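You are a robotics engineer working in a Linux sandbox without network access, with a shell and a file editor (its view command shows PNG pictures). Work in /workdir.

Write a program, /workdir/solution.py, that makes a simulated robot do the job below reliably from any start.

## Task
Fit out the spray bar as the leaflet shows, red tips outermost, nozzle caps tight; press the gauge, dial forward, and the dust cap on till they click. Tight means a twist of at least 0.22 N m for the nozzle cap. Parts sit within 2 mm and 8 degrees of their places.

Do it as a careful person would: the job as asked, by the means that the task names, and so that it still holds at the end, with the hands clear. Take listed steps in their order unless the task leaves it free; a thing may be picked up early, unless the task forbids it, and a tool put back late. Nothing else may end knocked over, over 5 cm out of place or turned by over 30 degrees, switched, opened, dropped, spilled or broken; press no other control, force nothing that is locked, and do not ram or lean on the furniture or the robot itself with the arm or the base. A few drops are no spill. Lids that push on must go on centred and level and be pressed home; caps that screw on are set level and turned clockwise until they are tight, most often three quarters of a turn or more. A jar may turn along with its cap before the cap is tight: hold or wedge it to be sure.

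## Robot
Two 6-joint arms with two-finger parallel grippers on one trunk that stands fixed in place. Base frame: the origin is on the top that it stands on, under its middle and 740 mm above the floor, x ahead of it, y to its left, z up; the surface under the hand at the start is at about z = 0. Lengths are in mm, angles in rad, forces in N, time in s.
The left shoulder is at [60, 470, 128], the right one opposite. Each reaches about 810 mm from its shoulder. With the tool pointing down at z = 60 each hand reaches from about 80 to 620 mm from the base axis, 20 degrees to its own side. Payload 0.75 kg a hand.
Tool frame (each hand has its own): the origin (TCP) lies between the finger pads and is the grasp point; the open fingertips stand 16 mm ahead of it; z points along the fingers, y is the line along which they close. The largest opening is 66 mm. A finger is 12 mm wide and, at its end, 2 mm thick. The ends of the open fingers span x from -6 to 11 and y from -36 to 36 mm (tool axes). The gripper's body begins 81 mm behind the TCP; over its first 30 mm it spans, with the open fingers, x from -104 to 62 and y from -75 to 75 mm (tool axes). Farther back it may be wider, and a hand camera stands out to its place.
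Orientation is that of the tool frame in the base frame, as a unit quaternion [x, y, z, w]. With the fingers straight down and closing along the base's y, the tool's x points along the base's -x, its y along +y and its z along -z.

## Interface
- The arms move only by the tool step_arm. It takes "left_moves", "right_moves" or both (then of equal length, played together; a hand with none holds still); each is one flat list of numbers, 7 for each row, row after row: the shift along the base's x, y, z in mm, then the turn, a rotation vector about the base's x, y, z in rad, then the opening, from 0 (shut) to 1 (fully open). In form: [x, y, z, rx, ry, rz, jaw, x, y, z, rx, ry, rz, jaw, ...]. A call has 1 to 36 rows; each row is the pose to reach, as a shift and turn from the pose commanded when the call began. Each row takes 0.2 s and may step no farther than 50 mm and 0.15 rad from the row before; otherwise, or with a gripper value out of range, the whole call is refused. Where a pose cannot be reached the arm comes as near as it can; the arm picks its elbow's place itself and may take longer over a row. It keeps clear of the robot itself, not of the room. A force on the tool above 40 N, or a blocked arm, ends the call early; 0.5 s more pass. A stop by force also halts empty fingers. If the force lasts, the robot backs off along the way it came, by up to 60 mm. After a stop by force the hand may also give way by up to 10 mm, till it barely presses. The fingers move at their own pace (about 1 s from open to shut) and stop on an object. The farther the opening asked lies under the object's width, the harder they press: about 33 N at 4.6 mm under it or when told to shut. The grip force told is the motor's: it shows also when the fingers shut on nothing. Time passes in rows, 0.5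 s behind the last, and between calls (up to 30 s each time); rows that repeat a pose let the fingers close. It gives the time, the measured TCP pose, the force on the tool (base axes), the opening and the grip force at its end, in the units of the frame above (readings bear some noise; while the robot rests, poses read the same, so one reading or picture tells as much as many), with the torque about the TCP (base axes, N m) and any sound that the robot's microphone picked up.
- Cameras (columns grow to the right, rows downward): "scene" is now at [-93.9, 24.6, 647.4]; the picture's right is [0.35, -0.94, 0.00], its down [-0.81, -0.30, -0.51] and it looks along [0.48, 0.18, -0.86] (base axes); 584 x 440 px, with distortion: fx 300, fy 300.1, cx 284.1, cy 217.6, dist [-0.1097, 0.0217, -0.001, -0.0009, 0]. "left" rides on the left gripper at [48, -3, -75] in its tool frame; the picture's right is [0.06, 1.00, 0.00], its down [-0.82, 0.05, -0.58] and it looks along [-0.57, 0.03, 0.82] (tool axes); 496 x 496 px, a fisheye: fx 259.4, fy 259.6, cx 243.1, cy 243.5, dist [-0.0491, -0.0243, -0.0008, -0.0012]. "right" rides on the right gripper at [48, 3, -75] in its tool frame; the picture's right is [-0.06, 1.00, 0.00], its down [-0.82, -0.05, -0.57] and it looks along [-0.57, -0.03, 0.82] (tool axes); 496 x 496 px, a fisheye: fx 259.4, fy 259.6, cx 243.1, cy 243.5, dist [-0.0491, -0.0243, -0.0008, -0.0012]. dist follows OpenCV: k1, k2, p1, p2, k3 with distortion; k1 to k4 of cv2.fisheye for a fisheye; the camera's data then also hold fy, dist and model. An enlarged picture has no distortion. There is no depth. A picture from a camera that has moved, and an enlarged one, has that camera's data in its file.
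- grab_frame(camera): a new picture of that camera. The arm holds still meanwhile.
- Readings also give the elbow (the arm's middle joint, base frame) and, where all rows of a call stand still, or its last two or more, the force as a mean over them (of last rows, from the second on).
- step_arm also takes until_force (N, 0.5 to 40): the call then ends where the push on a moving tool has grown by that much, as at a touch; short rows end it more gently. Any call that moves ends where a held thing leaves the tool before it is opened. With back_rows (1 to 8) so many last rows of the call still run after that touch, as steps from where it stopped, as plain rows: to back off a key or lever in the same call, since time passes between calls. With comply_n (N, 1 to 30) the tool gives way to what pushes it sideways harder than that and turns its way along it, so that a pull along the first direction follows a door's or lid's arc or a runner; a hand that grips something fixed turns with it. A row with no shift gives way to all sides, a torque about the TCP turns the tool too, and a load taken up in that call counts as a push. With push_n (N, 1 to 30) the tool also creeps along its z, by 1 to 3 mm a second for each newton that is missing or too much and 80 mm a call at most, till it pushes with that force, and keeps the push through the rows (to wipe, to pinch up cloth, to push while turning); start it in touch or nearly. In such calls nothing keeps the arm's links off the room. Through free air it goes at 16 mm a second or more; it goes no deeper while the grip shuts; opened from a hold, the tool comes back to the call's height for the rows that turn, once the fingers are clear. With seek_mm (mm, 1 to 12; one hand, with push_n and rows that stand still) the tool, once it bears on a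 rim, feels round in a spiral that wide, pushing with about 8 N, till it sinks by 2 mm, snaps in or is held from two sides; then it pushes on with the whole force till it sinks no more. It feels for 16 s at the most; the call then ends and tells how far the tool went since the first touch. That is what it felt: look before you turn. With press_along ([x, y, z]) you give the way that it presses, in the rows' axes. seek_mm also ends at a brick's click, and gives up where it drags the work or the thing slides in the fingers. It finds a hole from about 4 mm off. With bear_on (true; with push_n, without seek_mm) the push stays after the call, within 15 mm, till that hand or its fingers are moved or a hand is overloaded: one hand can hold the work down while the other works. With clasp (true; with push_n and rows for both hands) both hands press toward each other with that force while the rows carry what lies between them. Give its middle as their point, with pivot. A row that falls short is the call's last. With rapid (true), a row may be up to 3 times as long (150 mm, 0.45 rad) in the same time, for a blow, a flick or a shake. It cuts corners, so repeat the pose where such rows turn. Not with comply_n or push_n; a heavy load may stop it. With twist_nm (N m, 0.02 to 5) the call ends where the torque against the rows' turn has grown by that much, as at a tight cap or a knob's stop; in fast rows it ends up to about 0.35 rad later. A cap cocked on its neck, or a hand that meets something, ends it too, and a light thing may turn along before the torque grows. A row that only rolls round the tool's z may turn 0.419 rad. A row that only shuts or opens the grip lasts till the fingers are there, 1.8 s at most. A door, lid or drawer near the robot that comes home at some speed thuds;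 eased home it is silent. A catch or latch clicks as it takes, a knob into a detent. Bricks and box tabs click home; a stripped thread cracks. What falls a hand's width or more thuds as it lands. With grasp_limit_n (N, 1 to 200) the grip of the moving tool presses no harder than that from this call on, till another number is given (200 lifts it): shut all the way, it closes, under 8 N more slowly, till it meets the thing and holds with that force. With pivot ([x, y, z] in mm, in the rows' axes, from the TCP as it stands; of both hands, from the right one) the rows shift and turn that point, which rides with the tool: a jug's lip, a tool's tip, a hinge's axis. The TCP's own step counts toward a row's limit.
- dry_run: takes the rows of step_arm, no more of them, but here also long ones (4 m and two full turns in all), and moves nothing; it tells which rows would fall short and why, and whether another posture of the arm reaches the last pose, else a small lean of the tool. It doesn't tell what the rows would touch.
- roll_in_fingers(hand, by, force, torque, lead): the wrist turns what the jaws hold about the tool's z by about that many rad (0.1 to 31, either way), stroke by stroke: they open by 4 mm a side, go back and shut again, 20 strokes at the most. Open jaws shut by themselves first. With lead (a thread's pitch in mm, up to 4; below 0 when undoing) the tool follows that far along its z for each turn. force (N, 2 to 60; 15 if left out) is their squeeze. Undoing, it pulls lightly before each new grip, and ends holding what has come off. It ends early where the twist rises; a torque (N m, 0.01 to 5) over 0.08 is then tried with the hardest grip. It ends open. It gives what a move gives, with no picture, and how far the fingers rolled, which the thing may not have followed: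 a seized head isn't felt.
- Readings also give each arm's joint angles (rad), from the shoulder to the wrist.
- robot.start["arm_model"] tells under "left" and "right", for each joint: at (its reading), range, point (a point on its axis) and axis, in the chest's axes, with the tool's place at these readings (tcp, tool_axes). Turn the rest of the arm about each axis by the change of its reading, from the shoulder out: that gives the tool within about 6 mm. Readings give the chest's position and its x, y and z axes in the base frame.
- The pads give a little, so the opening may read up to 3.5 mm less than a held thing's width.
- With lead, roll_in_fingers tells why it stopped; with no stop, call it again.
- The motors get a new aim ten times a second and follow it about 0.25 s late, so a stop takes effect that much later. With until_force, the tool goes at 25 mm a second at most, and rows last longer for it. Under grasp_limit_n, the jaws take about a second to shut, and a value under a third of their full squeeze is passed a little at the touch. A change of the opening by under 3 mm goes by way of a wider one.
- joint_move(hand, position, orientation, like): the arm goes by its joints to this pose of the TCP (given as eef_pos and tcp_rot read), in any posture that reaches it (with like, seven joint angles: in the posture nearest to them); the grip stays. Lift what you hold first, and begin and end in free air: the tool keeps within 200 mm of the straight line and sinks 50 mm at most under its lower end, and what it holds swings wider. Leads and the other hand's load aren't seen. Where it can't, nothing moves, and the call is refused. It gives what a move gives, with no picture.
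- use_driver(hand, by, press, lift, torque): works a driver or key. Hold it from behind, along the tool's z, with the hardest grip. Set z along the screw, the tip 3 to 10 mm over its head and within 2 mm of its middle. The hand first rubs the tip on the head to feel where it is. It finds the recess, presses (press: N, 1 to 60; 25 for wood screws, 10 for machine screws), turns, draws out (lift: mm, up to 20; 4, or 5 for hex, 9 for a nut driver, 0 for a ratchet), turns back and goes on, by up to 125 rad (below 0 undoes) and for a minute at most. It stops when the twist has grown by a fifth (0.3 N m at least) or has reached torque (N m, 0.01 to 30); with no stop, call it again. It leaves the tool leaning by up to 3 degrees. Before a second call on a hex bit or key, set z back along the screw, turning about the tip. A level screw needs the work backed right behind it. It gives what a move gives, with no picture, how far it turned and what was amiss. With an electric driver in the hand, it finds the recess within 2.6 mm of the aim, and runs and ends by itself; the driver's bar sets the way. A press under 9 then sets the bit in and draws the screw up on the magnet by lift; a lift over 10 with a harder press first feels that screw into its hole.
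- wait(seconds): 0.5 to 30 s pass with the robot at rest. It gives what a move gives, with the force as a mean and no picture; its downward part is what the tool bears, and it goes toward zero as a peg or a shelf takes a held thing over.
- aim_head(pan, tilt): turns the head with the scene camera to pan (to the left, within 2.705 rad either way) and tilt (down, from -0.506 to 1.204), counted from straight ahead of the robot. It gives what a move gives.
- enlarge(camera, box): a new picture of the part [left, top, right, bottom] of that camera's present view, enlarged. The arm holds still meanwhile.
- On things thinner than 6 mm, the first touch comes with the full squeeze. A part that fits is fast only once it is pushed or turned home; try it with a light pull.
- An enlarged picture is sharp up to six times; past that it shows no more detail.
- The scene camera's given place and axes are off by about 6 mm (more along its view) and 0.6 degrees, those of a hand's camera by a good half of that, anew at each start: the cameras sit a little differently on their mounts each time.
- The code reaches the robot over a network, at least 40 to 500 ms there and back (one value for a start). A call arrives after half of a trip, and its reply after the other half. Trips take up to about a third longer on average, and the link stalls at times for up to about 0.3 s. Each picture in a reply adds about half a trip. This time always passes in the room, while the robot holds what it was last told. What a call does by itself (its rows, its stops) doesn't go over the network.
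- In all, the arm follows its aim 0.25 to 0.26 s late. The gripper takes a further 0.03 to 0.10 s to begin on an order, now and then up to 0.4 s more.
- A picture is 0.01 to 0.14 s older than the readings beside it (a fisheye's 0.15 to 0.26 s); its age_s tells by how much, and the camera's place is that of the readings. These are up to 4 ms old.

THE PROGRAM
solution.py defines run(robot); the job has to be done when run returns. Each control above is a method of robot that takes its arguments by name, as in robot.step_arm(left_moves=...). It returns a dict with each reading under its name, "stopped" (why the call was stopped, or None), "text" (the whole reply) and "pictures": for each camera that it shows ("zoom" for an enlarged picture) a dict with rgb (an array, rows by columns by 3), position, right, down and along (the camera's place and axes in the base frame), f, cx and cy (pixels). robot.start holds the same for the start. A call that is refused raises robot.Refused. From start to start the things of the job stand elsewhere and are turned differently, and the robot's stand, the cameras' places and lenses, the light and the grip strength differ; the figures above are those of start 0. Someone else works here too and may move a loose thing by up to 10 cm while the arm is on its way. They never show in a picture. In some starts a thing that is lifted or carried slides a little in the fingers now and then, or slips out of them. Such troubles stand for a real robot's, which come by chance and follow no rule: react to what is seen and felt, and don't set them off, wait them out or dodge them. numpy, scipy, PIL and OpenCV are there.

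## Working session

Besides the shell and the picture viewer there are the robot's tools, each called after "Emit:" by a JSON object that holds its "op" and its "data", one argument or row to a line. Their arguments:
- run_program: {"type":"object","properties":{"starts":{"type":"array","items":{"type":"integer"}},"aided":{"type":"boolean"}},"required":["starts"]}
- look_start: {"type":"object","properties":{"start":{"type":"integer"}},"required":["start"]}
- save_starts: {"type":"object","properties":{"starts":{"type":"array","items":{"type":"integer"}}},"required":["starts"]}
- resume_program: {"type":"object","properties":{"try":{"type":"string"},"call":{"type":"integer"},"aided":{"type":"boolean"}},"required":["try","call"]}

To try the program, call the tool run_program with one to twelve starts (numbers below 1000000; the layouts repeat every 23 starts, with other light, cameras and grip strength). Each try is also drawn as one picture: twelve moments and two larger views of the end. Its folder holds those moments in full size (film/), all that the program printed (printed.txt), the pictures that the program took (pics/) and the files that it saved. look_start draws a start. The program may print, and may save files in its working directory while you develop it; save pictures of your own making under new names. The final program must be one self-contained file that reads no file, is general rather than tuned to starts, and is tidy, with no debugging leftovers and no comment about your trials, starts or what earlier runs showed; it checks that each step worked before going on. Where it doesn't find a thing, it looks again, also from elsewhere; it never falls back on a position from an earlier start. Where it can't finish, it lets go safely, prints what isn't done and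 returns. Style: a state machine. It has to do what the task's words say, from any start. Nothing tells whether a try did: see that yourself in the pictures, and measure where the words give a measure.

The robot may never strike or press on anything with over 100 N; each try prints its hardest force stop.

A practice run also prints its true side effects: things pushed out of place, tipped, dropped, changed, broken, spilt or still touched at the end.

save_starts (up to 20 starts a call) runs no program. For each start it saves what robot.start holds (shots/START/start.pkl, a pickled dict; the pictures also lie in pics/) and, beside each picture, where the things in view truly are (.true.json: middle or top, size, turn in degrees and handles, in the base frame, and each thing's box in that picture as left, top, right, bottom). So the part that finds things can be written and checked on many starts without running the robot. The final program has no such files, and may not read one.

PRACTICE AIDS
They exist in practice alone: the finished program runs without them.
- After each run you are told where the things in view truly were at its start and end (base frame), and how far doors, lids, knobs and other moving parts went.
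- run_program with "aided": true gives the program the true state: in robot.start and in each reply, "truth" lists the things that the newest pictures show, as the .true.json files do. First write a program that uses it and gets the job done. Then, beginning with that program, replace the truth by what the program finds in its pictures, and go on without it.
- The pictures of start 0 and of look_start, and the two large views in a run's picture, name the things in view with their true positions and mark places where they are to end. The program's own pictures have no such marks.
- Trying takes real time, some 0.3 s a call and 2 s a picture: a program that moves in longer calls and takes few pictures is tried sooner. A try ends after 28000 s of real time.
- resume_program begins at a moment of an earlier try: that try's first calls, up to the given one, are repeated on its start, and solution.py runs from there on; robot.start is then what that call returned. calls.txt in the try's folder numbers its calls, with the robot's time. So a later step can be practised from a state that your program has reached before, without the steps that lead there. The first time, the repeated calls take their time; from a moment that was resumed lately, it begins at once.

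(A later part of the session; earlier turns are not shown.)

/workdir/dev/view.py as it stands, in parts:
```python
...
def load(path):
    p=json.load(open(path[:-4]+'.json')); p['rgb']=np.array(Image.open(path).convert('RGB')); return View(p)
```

```bash
cd /workdir && cat src/b_arm.py
```

```text
# ---------------------------------------------------------------- arms

JOINTS = [0, 1, 3, 4, 5, 6]
LEAST_STEP = np.array([5, 12, 5, 0, 0, 10]) / 1000    # a joint is left alone for less than this
FULL_OPENING = 66.0
HAND_LENGTH, ARM_LENGTH = 200.0, 590.0                # wrist to TCP; shoulder to wrist, at most


class Chain:
    """An arm's nominal kinematics."""

    def __init__(self, start, hand):
        model = start["arm_model"][hand]
        chest = Pose(np.transpose(start["chest axes"]), start["chest position"])
        self.zero, self.range = np.array(model["at"])[JOINTS], np.array(model["range"])[JOINTS]
        self.points = chest(model["point"])[JOINTS]
        self.axes = unit(np.array(model["axis"])[JOINTS]) @ chest.R.T
        self.end = chest @ Pose(turn(rotvec(np.transpose(model["tool_axes"]))), model["tcp"])

    def forward(self, q):
        """The tool's pose and its Jacobian."""
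        frame, points, axes = Pose(), [], []
        for point, axis, R in zip(self.points, self.axes, turn(self.axes * (q - self.zero)[:, None])):
            points.append(frame(point))
            axes.append(frame.R @ axis)
            frame = frame @ Pose(R, point - R @ point)
        tool = frame @ self.end
        return tool, np.vstack([np.cross(axes, tool.t - points).T, np.transpose(axes)])

    def inverse(self, pose, q):
        scale = np.array([1, 1, 1, 200, 200, 200])
        for _ in range(60):
            tool, jacobian = self.forward(q)
            miss, slope = scale * tool.to(pose), scale[:, None] * jacobian
            if np.abs(miss).max() < 0.005:
                break
            step = np.linalg.solve(slope.T @ slope + 4 * np.eye(6), slope.T @ miss)
            q = np.clip(q + step * min(1, 0.3 / np.abs(step).max()), *self.range.T)
        return q


class Trouble(Exception):
    """A step did not go as it should."""


class Arm:
    """One arm.  A Kalman filter learns from its pictures how far it truly is from its readings."""

    # Likely errors: of the joints, of their sag, of the base, and of the tool as it moves about.
    ERRORS = np.r_[[0.03] * 6, [0.015] * 2, [10, 10, 4, 0.008, 0.008, 0.012], [1.2] * 3 + [0.006] * 3]

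    def __init__(self, robot, hand):
        self.robot, self.hand = robot, hand
        self.chain = Chain(robot.start, hand)
        self.shoulder = self.chain.points[1]
        self.error, self.doubt = np.zeros(20), np.diag(self.ERRORS ** 2)
        self.reading, self.heard = None, ""
        self.drag = [0.09]      # torques that the wrist has read when it turned freely
        self.read(robot.start)
        self.aim, self.jaw = self.q, self.opening
        self.lens = robot.start["pictures"][hand]
        self.mount = self.reading.inv @ given_pose(self.lens)
        self.home = downward(self.shoulder * [1, 0.92, 0] + [210, 0, 300])

    def read(self, reply):
        reading = Pose(Rotation.from_quat(reply[self.hand + "_tcp_rot"]).as_matrix(),
                       reply[self.hand + "_eef_pos"])
        way = reading.to(self.reading or reading)
        keep = np.r_[np.ones(14), [0.97 * np.exp(-np.linalg.norm(way / ([150] * 3 + [1] * 3)))] * 6]
        self.error = keep * self.error
        self.doubt = keep * self.doubt * keep[:, None] + np.diag((1 - keep ** 2) * self.ERRORS ** 2)
        self.q = self.chain.inverse(reading, np.array(reply[self.hand + "_joint angles"])[JOINTS])
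        self.reply, self.reading, self.opening = reply, reading, reply[self.hand + "_opening"]
        self.heard += str(reply.get("heard", ""))

    # -- where the tool is

    def _basis(self, q):
        tool, jacobian = self.chain.forward(q)
        sag = jacobian[:, 1:3] * jacobian[2, 1:3] / 400
        return tool, np.c_[jacobian, sag, lever(tool.t - [250, 100, 0]), np.eye(6)]

    @property
    def tool(self):
        tool, basis = self._basis(self.q)
        return tool.moved(*np.split(basis @ self.error, 2))

    @property
    def fingers(self):
        return finger_shape(self.opening), self.tool

    @property
    def torque(self):
        """What resists a clockwise turn of the wrist, N m."""
        return -self.reading.R[:, 2] @ self.reply[self.hand + "_moment"]

    @property
    def wound(self):
        """How far the wrist is turned clockwise from its middle."""
        return self.q[5] * np.sign(self.chain.axes[5] @ self.chain.end.R[:, 2])

    @property
    def clicked(self):
        return "snap" in self.heard or "click" in self.heard

    def _as_read(self, pose, q):
        """What the arm reads when its tool truly is at the pose, in a posture near q."""
        return pose.moved(*np.split(-self._basis(q)[1] @ self.error, 2))

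    def joints_for(self, pose, q):
        for _ in range(3):
            q = self.chain.inverse(self._as_read(pose, q), q)
        return q

    def learn(self, match, truth, tolerance):
        """Correct the tool's pose, given where a fitted body truly is; return the body's new pose."""
        before = self.tool
        effect = lever(match.pose.t - before.t) @ self._basis(self.q)[1]
        noise = np.linalg.inv(match.information + np.linalg.inv(spread(100, 1))) + tolerance
        gain = self.doubt @ effect.T @ np.linalg.inv(effect @ self.doubt @ effect.T + noise)
        self.error = self.error + gain @ match.pose.to(truth)
        self.doubt = self.doubt - gain @ effect @ self.doubt
        return self.tool @ before.inv @ match.pose

    def look(self, at=None, span=0.0):
        """The whole picture, or the part within `span` mm of a point, enlarged."""
        camera = self.tool @ self.mount
        if at is None:
            return View(self.robot.grab_frame(camera=self.hand)["pictures"][self.hand], camera)
        box = View(self.lens, camera).box(at, span)
        return View(self.robot.enlarge(camera=self.hand, box=box)["pictures"]["zoom"], camera)

    def past_fingers(self, view):
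        """The pixels of a whole picture that the fingers cannot hide."""
        rays = view.rays(view.grid)
        local = rays @ self.tool.R
        return (rays @ view.pose.R[:, 2] > 0.6) & (local[..., 0] > -0.42 * local[..., 2]) & (rays[..., 2] < -0.7)

    # -- what it can reach

    def bearing(self, place):
        return np.arctan2(*(place - self.shoulder)[1::-1])

    def twist(self, pose):
        return wrap(pose.yaw - self.bearing(pose.t))

    def stretch(self, pose):
        return np.linalg.norm(pose([0, 0, -HAND_LENGTH]) - self.shoulder) / ARM_LENGTH

    def forearm(self, pose):
        """Where the elbow and the wrist are, roughly."""
        span = pose([0, 0, -HAND_LENGTH]) - self.shoulder
        rise = np.sqrt(max(ARM_LENGTH ** 2 - span @ span, 0)) * unit(UP * (span @ span) - span * span[2])
        return self.shoulder + [(span + rise) / 2, span]

    def bend(self, pose):
        """How far the hand is bent down and aside from the forearm's line, where the wrist would lock."""
        elbow, wrist = self.forearm(pose)
        aside = unit(np.cross(wrist - elbow, UP))
        return pose.R[:, 2] @ np.cross(unit(wrist - elbow), aside) + 0.7 * abs(pose.R[:, 2] @ aside)

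    def bulk(self, poses, opening):
        """For each pose of the tool, points all over the hand and under the forearm."""
        hand, ring = hand_points(opening), lathe([(45, -40)], sides=6)
        return np.array([np.vstack([pose(hand), *(ring + point for point in np.linspace(*self.forearm(pose), 4))])
                         for pose in poses])

    def eased(self, pose):
        """The pose, leant back toward the shoulder as far as the arm's length asks."""
        axis = unit(np.cross(pose.t - self.shoulder, UP))
        for _ in range(20):
            if self.stretch(pose) < 0.975:
                break
            pose = pose.moved(by=0.04 * axis)
        return pose

    def route(self, pose, height):
        """The way up to `height` at least, and over to the pose, or to `height` above it."""
        start = self.tool
        poses = [self.eased(start.raised(height - start.t[2]))] if start.t[2] < height - 12 else []
        start, end = (Pose(p.R, [*p.t[:2], max(p.t[2], height)]) for p in (start, pose))
        swing = UP * (self.bearing(end.t) + self.twist(end) - self.bearing(start.t) - self.twist(start))
        shares = fractions(int(np.linalg.norm(end.t - start.t) / 180 + abs(swing[2]) / 1.1) + 1)
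        return poses + [self.eased(point.moved(by=swing * share))
                        for share, point in zip(shares, start.toward(end.moved(by=-swing), shares))]

    def reaches(self, poses):
        """Whether the arm can go through the poses."""
        start, q, rows = self.chain.forward(self.aim)[0], self.q, [np.zeros(6)]
        for pose in poses:
            q = self.joints_for(pose, q)
            row = start.to(self._as_read(pose, q))
            if row[3:] @ rows[-1][3:] < -2:     # on past half a turn
                row[3:] -= 2 * np.pi * unit(row[3:])
            rows.append(row)
        return "every row is in reach" in self.robot.dry_run(**self._moves(rows[1:]))["text"]

    # -- moving

    def _play(self, q):
        """How far behind its aim friction keeps each joint."""
        reach = np.linalg.norm((self.chain.forward(q)[0].t - self.shoulder)[:2])
        return np.array([1.5, max(13, 0.047 * reach), 7, 1.5, 3.5, 1.5]) / 1000

    def _moves(self, rows):
        return {self.hand + "_moves": np.c_[rows, np.full(len(rows), self.jaw / FULL_OPENING)].ravel().tolist()}

    def _step(self, rows, **options):
        self.read(self.robot.step_arm(**self._moves(rows), **options))
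        stop = "out of reach" if "out of reach" in self.reply["text"] else self.reply["stopped"]
        if stop and "torque grew" not in stop:
            self.aim = self.q
            raise Trouble(f"the {self.hand} arm: {stop}")

    def _follow(self, legs):
        """Play straight legs, each given as its joint aim and its pace (1 is the fastest)."""
        poses = [self.chain.forward(self.aim)[0]]
        for self.aim, pace in legs + legs[-1:]:
            start, end = poses[-1], self.chain.forward(self.aim)[0]
            rows = max(np.linalg.norm(end.t - start.t) / 45, askew(start, end) / 0.14) / pace
            poses += start.toward(end, fractions(int(rows) + 1))
        for first in range(0, len(poses) - 1, 20):
            self._step([poses[first].to(pose) for pose in poses[first + 1:first + 21]])

    def move(self, *poses, pace=0.3, lead=0.0, least=LEAST_STEP):
        """Go straight through poses.  Where a joint's step is too small to take, the others make up
        for it, so that the point `lead` mm ahead of the TCP still gets to its place."""
        q, legs = self.q, []
        slack = np.clip(self.aim - q, -self._play(q), self._play(q))
        self.aim = q + slack
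        for pose in poses:
            goal = self.joints_for(pose, q)
            still = np.abs(goal - q) < least
            slope = np.diag([1, 1, 0.15, 20, 20, 20]) @ lever(lead * pose.R[:, 2]) @ self.chain.forward(goal)[1]
            goal[~still] += np.linalg.pinv(slope[:, ~still]) @ slope[:, still] @ (goal - q)[still]
            goal[still] = q[still]
            slack = np.where(np.abs(goal - q) > 0.001, np.sign(goal - q) * self._play(goal), slack)
            slack[1] *= not still[1]
            if not legs and np.abs(goal - q).max() > 0.02:
                legs.append((q + slack, 1))
            legs.append((goal + slack, pace))
            q = goal
        self._follow(legs)

    def trim(self, pose, across, along, lead=0.0):
        """Move till the point `lead` mm ahead of the TCP rests this near its place; False if it stays far off."""
        for moves_left in range(8, -1, -1):
            miss = pose([0, 0, lead]) - self.tool([0, 0, lead])
            level = abs(miss[2]) < along and askew(self.tool, pose) < 0.03
            if (level and np.hypot(*miss[:2]) < across) or not moves_left:
                return abs(miss[2]) < along + 2.5 and np.hypot(*miss[:2]) < across + 1.5
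            self.move(pose, lead=lead, least=LEAST_STEP * (1 if level else 0.35))

    def press(self, force):
        """Push straight down for a moment; a force below 0 pulls."""
        way = 1 if force > 0 else -1
        self._step(np.zeros((8, 6)), push_n=abs(force), press_along=[0, 0, -way])
        self.aim = self.q + way * np.eye(6)[1] * self._play(self.q)

    def relax(self):
        """Aim where the arm is, so that it neither presses nor creeps."""
        self._follow([(self.q, 1)])

    def swing_up(self):
        """Get out of a posture that straight moves do not leave: lift the shoulder and bend the wrist."""
        self._follow([(self.q + [0, -0.2, 0, 0, 0.15, 0], 0.3)])

    def roll(self, angle, step, **options):
        """Turn the wrist alone, clockwise, by `step` rad a row at most; return how far it went."""
        before, way = self.wound, np.r_[0, 0, 0, angle * self.chain.forward(self.aim)[0].R[:, 2]]
        self._step(np.outer(fractions(int(abs(angle) / step) + 1), way), **options)
        self.aim = np.r_[self.aim[:5], self.q[5]]
        return self.wound - before

    def grip(self, opening, **options):
        self.jaw = opening
        self._step(np.zeros((1, 6)), **options)
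```

```bash
cd /workdir && cat src/c_bench.py; cat dev/x6.py dev/cfg.py dev/logger.py
```

```text
# ---------------------------------------------------------------- parts

YAWS = np.arange(24) * np.pi / 12
LEANS = (-0.7, -0.52, -0.26, 0, 0.26, 0.52, 0.8)    # of the hand, as far as the table lets it


@dataclass(eq=False)
class Kind:
    name: str
    shape: list
    paint: str
    area: tuple             # least and most that it shows of its paint, mm^2
    height: float
    radius: float
    grip: float             # height of the pads on it
    widths: tuple           # least and most between the pads
    aim: float              # height of its foot that the hand makes for,
    entered: float          # below which it is in its place,
    seat: float             # and when it is home,
    play: float = 2.2       # within this much as the camera sees it
    leans: tuple = (0,)     # at which the hand can take it to its place
    tilts: tuple = (0, np.pi / 2, np.pi)    # at which it can rest on the table
    rolls: tuple = ()       # about its x, at which it can rest on its rim
    steady: float = 0.26    # it settles at one of those from this far off
    rest: float = 0.0       # height of its foot where it is stocked
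    squeeze: float = 40.0
    off_axis: float = 2.5   # from the wrist's axis toward the middle of the pads
    yaws: tuple = (0,)      # from which a fit of its outline has to start
    fallen: list = None     # its shape when it is not upright, if more of it shows then

    @property
    def opening(self):
        return min(self.widths[1] + 15.5, FULL_OPENING)

    def resting(self, R, place):
        """Its pose on the table with these axes, its middle over the place."""
        lowest = min((solid.corners @ R[2]).min() for solid in self.shape)
        return Pose(R, [*(place - R[:, 2] * self.height / 2)[:2], -lowest])

    def release(self, held):
        """The hand's lean that sets it down as near upright as may be, and a cost for how near that is."""
        leans = np.linspace(LEANS[0], LEANS[-1], 151)
        tilts = np.arccos(np.clip(-held.R[0, 2] * np.sin(leans) - held.R[2, 2] * np.cos(leans), -1, 1))
        misses = np.abs(tilts - np.abs(self.tilts)[:, None])
        stance = np.argmax(misses.min(1) < self.steady)
        return leans[misses[stance].argmin()], 60 * (stance + misses[stance].min())


ALL_ROUND = np.arange(14) * np.pi / 7
BLUE_STRAINER = Kind("strainer", STRAINER, "blue", area=(60, 600), height=21.8, radius=9.4,
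                     grip=21.3, widths=(10, 21.3), aim=61, entered=64, seat=52.3, play=4.8,
                     tilts=(0, 1.41, np.pi), rest=4.0, squeeze=15, fallen=FALLEN_STRAINER)
TIPS = RED_TIP, YELLOW_TIP = [
    Kind(paint + " tip", tip_shape(paint), paint, area=(70, 520), height=18.45, radius=9.4,
         grip=13.3, widths=(8, 15.4), aim=72.5, entered=75.6, seat=74.3, play=4.8,
         tilts=(0, 1.83), steady=0.42, squeeze=15) for paint in ("red", "yellow")]
NOZZLE_CAP = Kind("nozzle cap", CAP, "black", area=(260, 1800), height=17.4, radius=17.4,
                  grip=8.0, widths=(29, 36.5), aim=67.5, entered=71, seat=64.8, off_axis=0, yaws=(0, 0.17, 0.35))
PRESSURE_GAUGE = Kind("gauge", GAUGE, "steel", area=(500, 3600), height=75.0, radius=27.0,
                      grip=46.0, widths=(42, 52.5), aim=65, entered=68, seat=60,
                      leans=(0.26, 0.52), tilts=(0, 1.59, -1.59), rolls=np.linspace(1.95, 4.33, 7),
                      steady=0.11, yaws=ALL_ROUND)
ORANGE_CAP = Kind("dust cap", DUST_CAP, "orange", area=(250, 1300), height=17.7, radius=13.9,
                  grip=9.0, widths=(22, 30.3), aim=64, entered=68, seat=60, play=3.0)
KINDS = [BLUE_STRAINER, RED_TIP, YELLOW_TIP, NOZZLE_CAP, PRESSURE_GAUGE, ORANGE_CAP]


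@dataclass(eq=False)
class Part:
    kind: Kind
    pose: Pose
    studied: bool = False   # from near by, so that its tilt and heading are known

    @property
    def middle(self):
        return self.pose(UP * self.kind.height / 2)

    @property
    def top(self):
        return max(self.pose(solid.corners)[:, 2].max() for solid in self.kind.shape)

    @property
    def standing(self):
        return self.pose.lean < 0.7

    @property
    def lying(self):
        return 0.7 <= self.pose.lean < 2.4

    @property
    def oriented(self):
        """Whether the fingers can close on it along its own y alone."""
        return self.lying or (self.studied and self.kind is PRESSURE_GAUGE)

    @property
    def sides(self):
        """The yaws at which the hand can take it; from its own, if it is oriented."""
        if self.kind is PRESSURE_GAUGE and abs(self.pose.R[2, 0]) > 0.8:
            return YAWS[np.abs(np.sin(YAWS)) < 0.8]     # across its round case, clear of its socket
        return YAWS[::12] if self.oriented else YAWS

    @property
    def body(self):
        return (not self.standing and self.kind.fallen) or self.kind.shape, self.pose

    @property
    def hold(self):
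        """The point on its axis where the pads take it."""
        kind = self.kind
        return self.pose(UP * (kind.grip if self.standing or self.lying else min(kind.grip, kind.height - 8)))

    def overlaps(self, other):
        return np.hypot(*(self.middle - other.middle)[:2]) < self.kind.radius + other.kind.radius - 5

    def grasp(self, yaw, lean):
        """The tool's pose on it."""
        pads = downward(self.hold, yaw + self.oriented * self.pose.yaw, lean)
        return pads.moved(UP * (1 if self.lying else 5 * abs(np.sin(lean))) - pads.R @ [self.kind.off_axis, 0, 12])

    def stances(self):
        """The part in each way that it may rest at its place."""
        kind = self.kind
        for roll, tilt in [(0, tilt) for tilt in kind.tilts] + [(roll, 0) for roll in kind.rolls]:
            for yaw in ALL_ROUND if abs(np.sin(tilt)) > 0.5 else kind.yaws:
                pose = kind.resting(turn(UP * yaw) @ turn([roll, tilt, 0]), self.middle)
                yield Part(kind, pose.raised(0 if tilt else kind.rest))


def recognise(view, part, blockers):
    """The best match in a view, of all the ways that a part may rest near its place."""
    best, most = Match(part.pose), 0
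    for stance in part.stances():
        match = fit([view], *stance.body, spread((12, 12, 4), 0.02, 0.3), blockers, 24 + 0.6 * part.kind.radius,
                    (20, 10, 5, 3) if stance.lying else (10, 5, 3))
        score = match.score * (1.1 if stance.standing else 1)
        if score > most and abs(match.pose.t[2] - stance.pose.t[2]) < 11:
            best, most = match, score
    return best


# ---------------------------------------------------------------- the bench

# log(green / red) and log(blue / green) of each paint, against those of the table's wood
HUES = {"wood": (0, 0), "rack": (-0.2, -0.36), "red": (-0.95, -0.05), "orange": (-0.57, -0.62),
        "yellow": (-0.07, -1.0), "blue": (0.52, 0.9), "steel": (0.2, 0.34)}
WORK_AREA = np.array([[-20, -550], [620, 740]])


def find_bar(view):
    """The bar's pose, from its two green clamps; None if it is not in the view."""
    green = (likeness(view.rgb, "green") > 0.35).astype(np.uint8)
    _, _, stats, centres = cv2.connectedComponentsWithStats(green)
    for a, b in combinations(view.on_level(centres[1 + np.argsort(-stats[1:, 4])[:4]], 38), 2):
        if abs(np.linalg.norm(a - b) - 144) < 18:
            guess = upright((a + b) / 2 - 38 * UP, wrap(np.arctan2(b[0] - a[0], a[1] - b[1]), np.pi))
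            match = fit([view], BAR, guess, spread(8, 0.012, 0.05), radius=20, reaches=(4, 3, 2))
            if match.share > 0.5:
                return match.pose
    return None


def find_leaflet(view, blob):
    """The leaflet's pose, if the white blob is its sheet; else None."""
    middle = view.on_level(view.grid[blob].mean(0), SHEET.middle[2])
    guesses = [upright(middle, yaw) @ Pose(t=-SHEET.middle) for yaw in (-0.4, -0.2, 0, 0.2, 0.4)]
    match = max((fit([view], [SHEET], guess, spread((60, 60, 1), 0.002, 0.3), radius=70, reaches=(12, 8, 5, 3))
                 for guess in guesses), key=lambda match: match.score)
    note("leaflet", match.pose.t, match.pose.yaw, match.share)  # dev
    return match.pose if match.share > 0.4 else None


def paint_map(view, table):
    """The name of the paint at each pixel, and its brightness against the table's."""
    logs = np.log(cv2.GaussianBlur(view.rgb, (0, 0), 0.5) + 3)
    logs -= np.median(logs[table], 0)
    hues = np.diff(logs, axis=-1)[:, :, None] - np.array(list(HUES.values()))
    paints = np.array(list(HUES))[np.argmin((hues ** 2).sum(-1), -1)]
    paints[(logs.max(-1) < -0.45) & (logs[..., 0] < -0.85) & np.isin(paints, ["wood", "steel"])] = "black"
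    return paints, logs[..., 1]


def blobs(mask):
    """The mask's connected parts, the largest first."""
    _, labels, stats, _ = cv2.connectedComponentsWithStats(mask.astype(np.uint8))
    return [labels == i for i in 1 + np.argsort(-stats[1:, 4]) if stats[i, 4] > 5]


def morph(mask, operation, radius):
    disc = cv2.getStructuringElement(cv2.MORPH_ELLIPSE, (2 * radius + 1,) * 2)
    return cv2.morphologyEx(mask.astype(np.uint8), operation, disc) > 0


def blob_place(view, paints, blob, kind):
    """Where a part of this kind stands, if the blob has its size and lies on the table."""
    pixels = view.grid[blob]
    middle = pixels.mean(0)
    place = view.on_level(middle, min(kind.rest + kind.grip, 35))
    scale = np.linalg.norm(place - view.pose.t) * np.linalg.norm(view.rays(middle + 0.707) - view.rays(middle))
    around = paints[morph(blob, cv2.MORPH_DILATE, int(5 / scale) + 2) & ~blob]
    sized = kind.area[0] < len(pixels) * scale ** 2 < kind.area[1]
    compact = np.linalg.eigvalsh(np.cov(pixels.T))[1] < 0.4 * len(pixels)
    on_table = np.isin(around, ["wood", "rack"]).mean() > 0.2
    return np.r_[place[:2], kind.rest] if sized and compact and on_table else None


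class Bench:
    """What is known of the table: the bar, the loose parts, and what the hands must keep clear of."""

    def __init__(self, robot, shoulders):
        self.robot, self.shoulders = robot, shoulders
        self.bar, self.camera, self.loose, self.fitted = None, None, [], []
        self.leaflet, self.rack = Pose(t=[9000, 0, 0]), np.zeros((0, 2))

    @property
    def bodies(self):
        return [(BAR, self.bar)] + [part.body for part in self.fitted]

    def _scene(self, pose=None):
        return View(self.robot.grab_frame(camera="scene")["pictures"]["scene"], pose)

    def aim(self, pan, tilt):
        """Turn the scene camera and fix its pose by the bar; False if it does not see the bar."""
        self.robot.aim_head(pan=pan, tilt=tilt)
        view = self._scene()
        seen = find_bar(view)
        if seen is None:
            return False
        zoom = View(self.robot.enlarge(camera="scene", box=view.box(seen(40 * UP), 260))["pictures"]["zoom"])
        seen = fit([zoom], BAR, seen, spread(8, 0.012, 0.05), reaches=(6, 4, 3)).pose
        self.bar = self.bar or upright(seen.t * [1, 1, 0], seen.yaw)
        self.camera = self.bar @ seen.inv @ view.pose
        return True

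    def survey(self):
        """Take stock with the scene camera; return its view."""
        view = self._scene(self.camera)
        self._find_furniture(view)
        self.loose = self.parts_in(view)
        return view

    def _table(self, view, margin=0):
        """The pixels in which the work area lies."""
        places = view.on_level(view.grid, 0)[..., :2]
        table = ((places > WORK_AREA[0] - margin) & (places < WORK_AREA[1] + margin)).all(-1)
        trunk = np.hypot(np.maximum(places[..., 0], 0), places[..., 1]) < 58
        return table & ~trunk & ~view.mask(self.bodies, 1)

    def _find_furniture(self, view):
        table = self._table(view)
        paints, light = paint_map(view, table)
        white = morph(morph((paints == "steel") & (light > 0), cv2.MORPH_CLOSE, 4), cv2.MORPH_OPEN, 16)
        sheets = [blob for blob in blobs(white) if (blob & table).sum() > 50]
        if sheets:
            self.leaflet = find_leaflet(view, sheets[0]) or self.leaflet
        racks = blobs(table & (paints == "rack"))
        if racks:
            self.rack = np.unique((view.on_level(view.grid[racks[0]], 10)[:, :2] / 8).round(), axis=0) * 8

    def parts_in(self, view, unhidden=True, sought=None):
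        """What looks like a loose part in a view.  A sought one may be paler, and farther out."""
        table = self._table(view, 90 if sought else 0) & unhidden
        paints = np.where(table, paint_map(view, table)[0], "")
        steel = paints == "steel"
        if sought in (BLUE_STRAINER, NOZZLE_CAP):
            paints[steel | (paints == "black")] = sought.paint
        entries = pierce(STAND, self.leaflet.inv(view.pose.t), view.rays(view.grid[table]) @ self.leaflet.R, 4)
        paints[table] = np.where(np.isinf(entries), paints[table], "")
        found = []
        for kind in KINDS:
            for blob in blobs(paints == kind.paint):
                place = blob_place(view, paints, blob, kind)
                if place is None:
                    continue
                part = Part(kind, upright(place))
                behind = place + 8 * unit((place - view.pose.t) * [1, 1, 0])
                if kind is YELLOW_TIP and sum(view.shows(steel, behind + z * UP) for z in (45, 55, 65)) > 1:
                    part = Part(PRESSURE_GAUGE, upright(behind))     # brass socket under a steel case
                if not any(other.kind is part.kind and part.overlaps(other) for other in found):
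                    found.append(part)
        return found

    def off_leaflet(self, points):
        """How far each point keeps from the leaflet, at least."""
        return (self.leaflet.inv(points) @ STAND.planes[:, :3].T + STAND.planes[:, 3]).max(-1)

    def clearance(self, points, without=None):
        """How far each set of points keeps from all on the table but one part, also on its way down."""
        posts = [[*self.bar([0, y, 0])[:2], 20, 52] for y in np.linspace(-205, 205, 28)]     # x, y, radius, top
        posts += [[*self.bar([0, y, 0])[:2], 17, RIM] for y in (*PORTS, GAUGE_NIPPLE, DUST_NIPPLE)]
        posts += [[*self.bar([x, y, 0])[:2], r, top] for y in (72, -72)
                  for x, r, top in ((0, 25, 52), (28, 19, 6), (-28, 19, 6))]
        posts += [[*place, 6, 14] for place in self.rack] + [[0, 0, 50, 20], [-5, 0, 32, 700]]
        posts += [[*place[:2], r, top] for place in self.shoulders for r, top in ((108, 20), (60, 190))]
        posts += [[*part.middle[:2], part.kind.radius, part.top]
                  for part in self.loose + self.fitted if not (without and part.overlaps(without))]
        posts, flat = np.array(posts), points.reshape(-1, 3)
        gaps = np.maximum(cdist(flat[:, :2], posts[:, :2]) - posts[:, 2], flat[:, 2:] - posts[:, 3] + 3).min(1)
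        return np.minimum(gaps.reshape(points.shape[:-1]), self.off_leaflet(points)).min(-1)
# realistic drops: the jaws open at a random row of the carry
MOST_SEARCHES = 4
_NAME = {'strainer': 'blue strainer', 'red tip': 'red cone tip', 'yellow tip': 'yellow cone tip', 'gauge': 'pressure gauge', 'dust cap': 'orange dust cap'}
_T = {'dropped': [], 'others': [], 'job': None, 'rows': None}
def leaflet_steps():
    return [Step(k, y) for k, y in TEST_STEPS]
_jinit = Job.__init__
def _job_init(self, robot):
    _jinit(self, robot); _T['job'] = self
    _T['rng'] = np.random.default_rng(int(robot.start['pictures']['scene']['rgb'].sum()) + SEED)
Job.__init__ = _job_init
_best = Job.best_grasp
def best_grasp(self, parts, favoured=None):
    return _best(self, [p for p in parts if not any(o.kind is p.kind and o.overlaps(p) for o in _T['others'])], favoured)
Job.best_grasp = best_grasp
_step0 = Arm._step
def _step(self, rows, **options):
    job = _T['job']
    if job.held is None or job.kind in _T['dropped'] or options or self.jaw:
        return _step0(self, rows, **options)
    if _T['rows'] is None:
        _T['rows'] = int(_T['rng'].integers(1, MOST_ROWS)); _T['start'] = self.tool
    if _T['rows'] >= len(rows):
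        _T['rows'] -= len(rows); return _step0(self, rows, **options)
    k, _T['rows'] = _T['rows'], None
    _T['dropped'].append(job.kind)
    _T['others'] += [p for p in job.bench.loose if p.kind is job.kind and np.hypot(*(p.middle - _T['start'].t)[:2]) > 25]
    rows = list(rows[:k + 2]); jaws = [0] * max(k - 1, 0); jaws += [min((self.opening + 8) / 66, 1)] * (len(rows) - len(jaws))
    self.read(self.robot.step_arm(**{self.hand + '_moves': np.c_[rows, jaws].ravel().tolist()})); self.aim = self.q
    note('DROP at', self.tool.t.round())
    self.grip(0)
    raise Trouble('forced drop')
Arm._step = _step
_survey = Job.survey
def survey(self):
    state = _survey(self)
    r = [l[2] for l in _G['log'] if l[0] == 'grab_frame'][-1]
    note('TRUE', [(t['centre'], t['tilt']) for t in r.get('truth', []) if t['name'] == _NAME.get(self.kind.name, self.kind.name)
                  and not any(np.hypot(*(o.middle[:2] - t['centre'][:2])) < 20 for o in _T['others'])])
    return state
Job.survey = survey
_withdraw = Job.withdraw
def withdraw(self):
    if self.steps and self.steps[0].hopeless:
        print('GAVE UP', self.steps.pop(0).kind.name)
    return _withdraw(self)
Job.withdraw = withdraw
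_click = Job.click
def click(self):
    state = _click(self)
    if PULL and self.step.fast:
        self.arm.press(-4); note('PULL', self.sight_both().t, self.arm.reply[self.arm.hand + '_wrist_force'], self.held.t)
    return state
Job.click = click
TEST_STEPS, MOST_ROWS, SEED, PULL = [(PRESSURE_GAUGE, 176)], 26, 0, True


# ---- dev only
import pickle as _pickle, traceback as _tb
np.set_printoptions(precision=2, suppress=True, linewidth=200)
_G = {'f': None, 'log': None, 'fits': [], 'clock': 0}
def note(*a):
    if _G['f']:
        print('%3d %5.0f' % (len(_G['log']) - 1, _G['clock']), *['%.2f' % x if isinstance(x, float) else x for x in a], file=_G['f']); _G['f'].flush()
def _name(solids):
    if solids is BAR: return 'BAR'
    if solids[0] is SHEET: return 'SHEET'
    if solids is FALLEN_STRAINER: return 'FALLEN'
    for k in KINDS:
        if solids is k.shape: return k.name
    return 2 * (solids[0].corners[0, 1] + 0.1)
_fit = fit
def fit(views, solids, guess, prior, blockers=(), radius=0.0, reaches=(10, 5, 3)):
    m = _fit(views, solids, guess, prior, blockers, radius, reaches)
    P = lambda p: (p.R, p.t)
    if _G['log']: _G['fits'].append(dict(call=max(i for i, l in enumerate(_G['log']) if l[0] in ('enlarge', 'grab_frame')), view=P(views[0].pose), solids=_name(solids), guess=P(guess), prior=prior,
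        blockers=[(_name(s), P(p)) for s, p in blockers], radius=radius, reaches=reaches, pose=P(m.pose), share=m.share, count=m.count))
    return m
class _Log:
    def __init__(s, robot):
        s._r, s.start, s.Refused, s.log = robot, robot.start, robot.Refused, [('start', {}, robot.start)]
    def __getattr__(s, name):
        def call(**kw):
            try: r = getattr(s._r, name)(**kw)
            except s.Refused as e:
                s.log.append((name, kw, str(e))); note('REFUSED', name, e); raise
            s.log.append((name, kw, r)); _G['clock'] = r.get('clock', _G['clock'])
            if r.get('stopped'): note('STOPPED', r['stopped'])
            return r
        return call
_init = Arm.__init__
def _arm_init(s, robot, hand):
    _init(s, robot, hand)
    if 'live' in robot.start: s.read(robot.start['live']); s.jaw = s.opening; s.aim = s.q
Arm.__init__ = _arm_init
_run = run
def run(robot):
    if 'REPLAY' in globals():
        old = _pickle.load(open('/workdir/runs/%s/log.pkl' % REPLAY[0], 'rb'))
        class _Again:
            start = old[0][2]; Refused = robot.Refused; i = 0
            def __getattr__(s, n, r=robot):
                if s.i >= REPLAY[1]: return getattr(r, n)
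                def call(**kw):
                    s.i += 1; assert old[s.i][0] == n, (s.i, n, old[s.i][0]); return old[s.i][2]
                return call
        robot = _Again()
    elif 'arm_model' not in robot.start or not robot.start['pictures'].get('left'):
        first = _pickle.load(open('/workdir/runs/%s/log.pkl' % RESUMED, 'rb'))[0][2]
        class _Shim:
            start = dict(first, live=robot.start); Refused = robot.Refused
            def __getattr__(s, n, r=robot): return getattr(r, n)
        robot = _Shim()
    g = _Log(robot); _G['log'] = g.log; _G['f'] = open('dev.txt', 'w')
    try: _run(g)
    except Exception: note(_tb.format_exc()); raise
    finally:
        _pickle.dump(g.log, open('log.pkl', 'wb')); _pickle.dump(_G['fits'], open('fits.pkl', 'wb')); _G['f'].close()
```

```bash
cd /workdir && for s in 0 2 3 7 8; do echo "== $s"; grep "DROP\|PULL\|TRUE\|check \|pressed\|TROUBLE\|STOPPED" runs/023_start$s/dev.txt | cut -c1-200; done
```

```text
== 0
 16    22 TRUE [([435.0, 455.0, 38.0], 0)]
 30    48 DROP at [293. 342. 144.]
 31    50 TROUBLE forced drop
 35    57 STATE check gauge
 37    59 check [-2.08 -1.31  1.12] [ 2.88 -2.93] 0.66 75
 37    59 STATE check gauge
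 39    63 check [-0.35  0.12 -0.13] [ 0.33 -5.25] 0.79 89
== 2
 16    18 TRUE [([286.0, 449.0, 38.0], 0)]
 31    40 DROP at [296. 321. 143.]
 32    42 TROUBLE forced drop
 36    47 STATE check gauge
 38    49 check [0.93 0.51 1.93] [2.26 8.36] 0.34 39
 38    49 STATE check gauge
 40    53 check [ 0.8  -0.01  1.72] [ 0.26 50.37] 0.44 15
 40    53 TROUBLE it is not in its place
 46    60 TRUE [([345.0, 373.0, 12.0], 91)]
 71   114 TRUE [([201.0, 167.0, 12.0], 91)]
 96   166 TRUE [([203.0, 166.0, 12.0], 91)]
120   218 TRUE [([201.0, 154.0, 12.0], 91)]
144   263 TRUE [([203.0, 153.0, 38.0], 0)]
163   291 pressed 8 snap [-0.4  -0.09 59.95]
165   293 PULL [-0.99  0.26 67.07] [2.7, -2.5, -11.9] [12.29 -0.78 57.8 ]
165   293 STATE check gauge
170   298 check [-0.73 -0.3   1.12] [0.06 0.63] 0.87 104
== 3
 16    18 TRUE [([443.0, 396.0, 38.0], 0)]
 29    38 DROP at [374. 368. 180.]
 30    40 TROUBLE forced drop
 34    46 STATE check gauge
 36    48 check [1.17 0.27 2.8 ] [0.77 8.73] 0.19 20
 36    48 STATE check gauge
 38    51 check [ 0.77 -0.67  2.3 ] [ 0.3  55.06] 0.52 16
 38    51 TROUBLE it is not in its place
 44    58 TRUE [([446.0, 396.0, 38.0], 0)]
 72    94 pressed 8 snap [-0.65  0.14 61.63]
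 74    96 PULL [-1.33  1.14 67.97] [3.5, -3.6, -11.2] [11.37 -0.42 55.55]
 74    96 STATE check gauge
 79   102 check [ 0.06 -0.14  1.  ] [0.13 0.52] 0.85 96
== 7
 16    19 TRUE [([254.0, 377.0, 38.0], 0)]
 30    42 DROP at [302. 328. 141.]
 31    44 STOPPED stopped in row 1 (left hand): the held thing left the tool; the commanded pose is now the measured one
 31    44 TROUBLE the left arm: stopped in row 1 (left hand): the held thing left the tool; the commanded pose is now the measured one
 35    50 STATE check gauge
 37    52 check [-0.36 -0.3  -0.15] [ 0.34 -3.74] 0.78 85
== 8
 16    22 TRUE [([358.0, 339.0, 38.0], 0)]
 28    45 DROP at [316. 322. 181.]
 29    47 TROUBLE forced drop
 33    53 STATE check gauge
 35    54 check [0.98 0.51 1.96] [1.41 0.57] 0.26 26
 35    54 STATE check gauge
 37    58 check [-0.73  0.5  -3.53] [ 0.38 48.79] 0.44 14
 37    58 TROUBLE it is not in its place
 43    66 TRUE [([341.0, 293.0, 23.0], 73)]
 47    74 TROUBLE it is not where it seemed to be
 53    88 TRUE [([341.0, 293.0, 23.0], 73)]
 56    93 TROUBLE it is not where it seemed to be
 62   108 TRUE [([341.0, 293.0, 23.0], 73)]
 95   148 TROUBLE none is to be found within reach
```

```bash
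cd /workdir && for s in 5 11 14 17; do echo "== $s"; grep "DROP\|PULL\|TRUE\|check \|pressed\|TROUBLE\|STOPPED" runs/023_start$s/dev.txt | cut -c1-200; done; ls runs/023_start8
```

```text
== 5
 16    18 TRUE [([303.0, 416.0, 38.0], 0)]
 26    35 DROP at [302. 410.  88.]
 27    36 TROUBLE forced drop
 33    43 TRUE [([301.0, 416.0, 38.0], 0)]
 54    72 PULL [-1.33  1.17 66.32] [2.4, -2.9, -11.6] [13.   -0.1  57.02]
 54    72 STATE check gauge
 59    78 check [-0.8   0.08  1.09] [ 0.19 -0.12] 0.89 102
== 11
 16    22 TRUE [([365.0, 374.0, 38.0], 0)]
 28    46 DROP at [342. 349. 178.]
 29    47 TROUBLE forced drop
 33    53 STATE check gauge
 35    55 check [1.12 0.39 2.11] [1.38 1.64] 0.28 30
 35    55 STATE check gauge
 37    59 check [ 0.75 -0.28  2.43] [ 0.43 50.15] 0.52 17
 37    59 TROUBLE it is not in its place
 43    67 TRUE [([364.0, 374.0, 38.0], 0)]
 66   104 pressed 8 snap [-1.1   0.48 61.3 ]
 68   106 PULL [-1.02  1.45 68.68] [1.6, -2.8, -11.3] [12.87  0.67 55.33]
 68   106 STATE check gauge
 73   113 check [-0.52  0.07  1.03] [0.1  0.82] 0.88 105
== 14
 16    20 TRUE [([249.0, 368.0, 38.0], 0)]
 28    42 DROP at [267. 350. 176.]
 29    44 TROUBLE forced drop
 33    49 STATE check gauge
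 35    51 check [1.36 0.26 1.99] [ 2.48 28.68] 0.21 24
 35    51 STATE check gauge
 37    55 check [-1.11  0.51 -4.49] [ 0.47 41.39] 0.68 17
 37    55 TROUBLE it is not in its place
 43    62 TRUE [([248.0, 369.0, 38.0], 0)]
 62    92 pressed 8 snap [-0.97  0.01 60.31]
 64    94 PULL [-1.43  0.46 68.35] [3.6, -2.8, -11.6] [16.27  0.26 57.83]
 64    94 STATE check gauge
 69   100 check [-0.6   0.02  0.79] [0.09 0.04] 0.79 95
== 17
 16    22 TRUE [([291.0, 428.0, 38.0], 0)]
 33    49 DROP at [300. 335. 127.]
 34    50 TROUBLE forced drop
 38    56 STATE check gauge
 40    58 check [-0.28 -0.29  0.08] [ 0.35 -0.35] 0.79 86
calls.txt
dev.txt
film
film.png
fits.pkl
log.pkl
pics
printed.txt
solution.py
```

```bash
cd /workdir && cat > /tmp/t1.py <<'P'
import pickle,sys
for s in sys.argv[1:]:
    L=pickle.load(open(f'runs/{s}/log.pkl','rb'))
    print('==',s)
    n=len(L)
    for i,(name,kw,r) in enumerate(L):
        if i<n-24 or not isinstance(r,dict): continue
        tr=[(t['centre'],t.get('tilt'),t.get('yaw',t.get('turn'))) for t in r.get('truth',[]) if 'gauge' in t['name']] if name in('enlarge','grab_frame') else ''
        print(i,name,{k:v for k,v in kw.items() if 'moves' not in k and k!='box'},r.get('left_eef_pos'),r.get('left_wrist_force'),r.get('heard',''),tr)
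P
python3 /tmp/t1.py 023_start2 023_start5 | cut -c1-220
```

```text
== 023_start2
148 dry_run {} None None  
149 step_arm {} [196.9, 148.3, 172.0] [-5.1, 13.3, -6.0]  
150 step_arm {} [197.0, 149.5, 107.8] [1.1, -1.6, 5.9]  
151 enlarge {'camera': 'left'} None None  [([203.0, 153.0, 38.0], 0, -75.0)]
152 step_arm {} [196.1, 152.0, 56.4] [1.0, -3.0, 5.7]  
153 step_arm {} [196.6, 151.8, 56.6] [-2.0, 3.2, -1.4]  
154 step_arm {} [196.3, 150.0, 58.5] [-1.8, 4.0, -3.7]  
155 step_arm {'grasp_limit_n': 40.0} [196.4, 149.7, 58.8] [0.0, 3.0, 0.5]  
156 step_arm {} [196.3, 150.4, 87.2] [0.9, 1.4, -10.5]  
157 step_arm {} [296.9, 319.8, 180.5] [8.4, -8.4, 3.9]  
158 enlarge {'camera': 'left'} None None  [([301.0, 323.0, 158.0], 1, -91.0)]
159 step_arm {} [296.5, 324.3, 142.5] [0.8, -0.6, 6.2]  
160 enlarge {'camera': 'left'} None None  [([300.0, 327.0, 120.0], 1, -90.0)]
161 step_arm {} [296.4, 323.0, 124.2] [1.0, -1.1, 6.0]  
162 enlarge {'camera': 'left'} None None  [([300.0, 326.0, 102.0], 0, -90.0)]
163 step_arm {'push_n': 8, 'press_along': [0, 0, -1]} [296.0, 322.7, 119.8] [-2.0, 0.8, 14.3] snap 
164 step_arm {'push_n': 4, 'press_along': [0, 0, 1]} [295.4, 322.8, 127.0] [2.7, -2.5, -11.9] pop 
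165 enlarge {'camera': 'left'} None None  [([299.0, 326.0, 105.0], 1, -89.0)]
166 step_arm {} [295.1, 322.8, 127.7] [-2.7, 1.7, -8.8]  
167 step_arm {} [294.5, 324.1, 127.6] [-5.5, 4.8, -4.0]  
168 step_arm {} [295.5, 325.3, 153.3] [0.7, 0.1, -9.5]  
169 step_arm {} [250.8, 322.1, 167.8] [9.3, -7.0, 2.8]  
170 enlarge {'camera': 'left'} None None  [([300.0, 326.0, 99.0], 0, -90.0)]
171 step_arm {} [273.2, 432.1, 298.7] [-8.6, -0.7, -10.5]  
== 023_start5
37 dry_run {} None None  
38 step_arm {} [302.5, 421.7, 167.2] [9.8, -0.7, 4.9]  
39 step_arm {} [299.8, 420.6, 103.5] [0.5, 0.5, 6.9]  
40 enlarge {'camera': 'left'} None None  [([301.0, 416.0, 38.0], 0, -113.0)]
41 step_arm {} [297.9, 417.8, 55.0] [1.2, 1.1, 7.3]  
42 step_arm {} [297.9, 417.5, 55.0] [-4.7, -1.4, -6.7]  
43 step_arm {} [300.5, 419.0, 58.4] [-5.3, 3.0, -6.4]  
44 step_arm {'grasp_limit_n': 40.0} [300.9, 418.5, 58.7] [-5.1, -0.6, -0.2]  
45 step_arm {} [302.0, 418.7, 87.6] [0.2, -1.5, -10.8]  
46 step_arm {} [306.4, 330.0, 172.9] [-6.1, 7.4, -7.6]  
47 enlarge {'camera': 'left'} None None  [([303.0, 328.0, 151.0], 1, -89.0)]
48 step_arm {} [304.3, 326.6, 140.3] [0.9, -1.9, 5.2]  
49 step_arm {} [305.0, 328.0, 139.6] [0.4, -3.0, 5.9]  
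50 enlarge {'camera': 'left'} None None  [([301.0, 326.0, 117.0], 1, -90.0)]
51 step_arm {} [304.2, 328.2, 119.7] [-0.5, -0.3, 10.7] snap 
52 enlarge {'camera': 'left'} None None  [([301.0, 326.0, 98.0], 1, -90.0)]
53 step_arm {'push_n': 4, 'press_along': [0, 0, 1]} [303.5, 328.1, 124.9] [2.4, -2.9, -11.6] pop 
54 enlarge {'camera': 'left'} None None  [([300.0, 326.0, 103.0], 1, -90.0)]
55 step_arm {} [303.5, 328.1, 125.3] [-2.0, 1.4, -4.2]  
56 step_arm {} [302.9, 329.6, 125.5] [-5.0, 5.9, -4.3]  
57 step_arm {} [304.8, 328.5, 151.0] [-0.2, -0.9, -8.8]  
58 step_arm {} [260.1, 327.8, 168.2] [8.1, -7.4, 3.8]  
59 enlarge {'camera': 'left'} None None  [([300.0, 326.0, 99.0], 0, -90.0)]
60 step_arm {} [274.6, 444.8, 299.8] [-7.9, -0.8, -10.4]  
```

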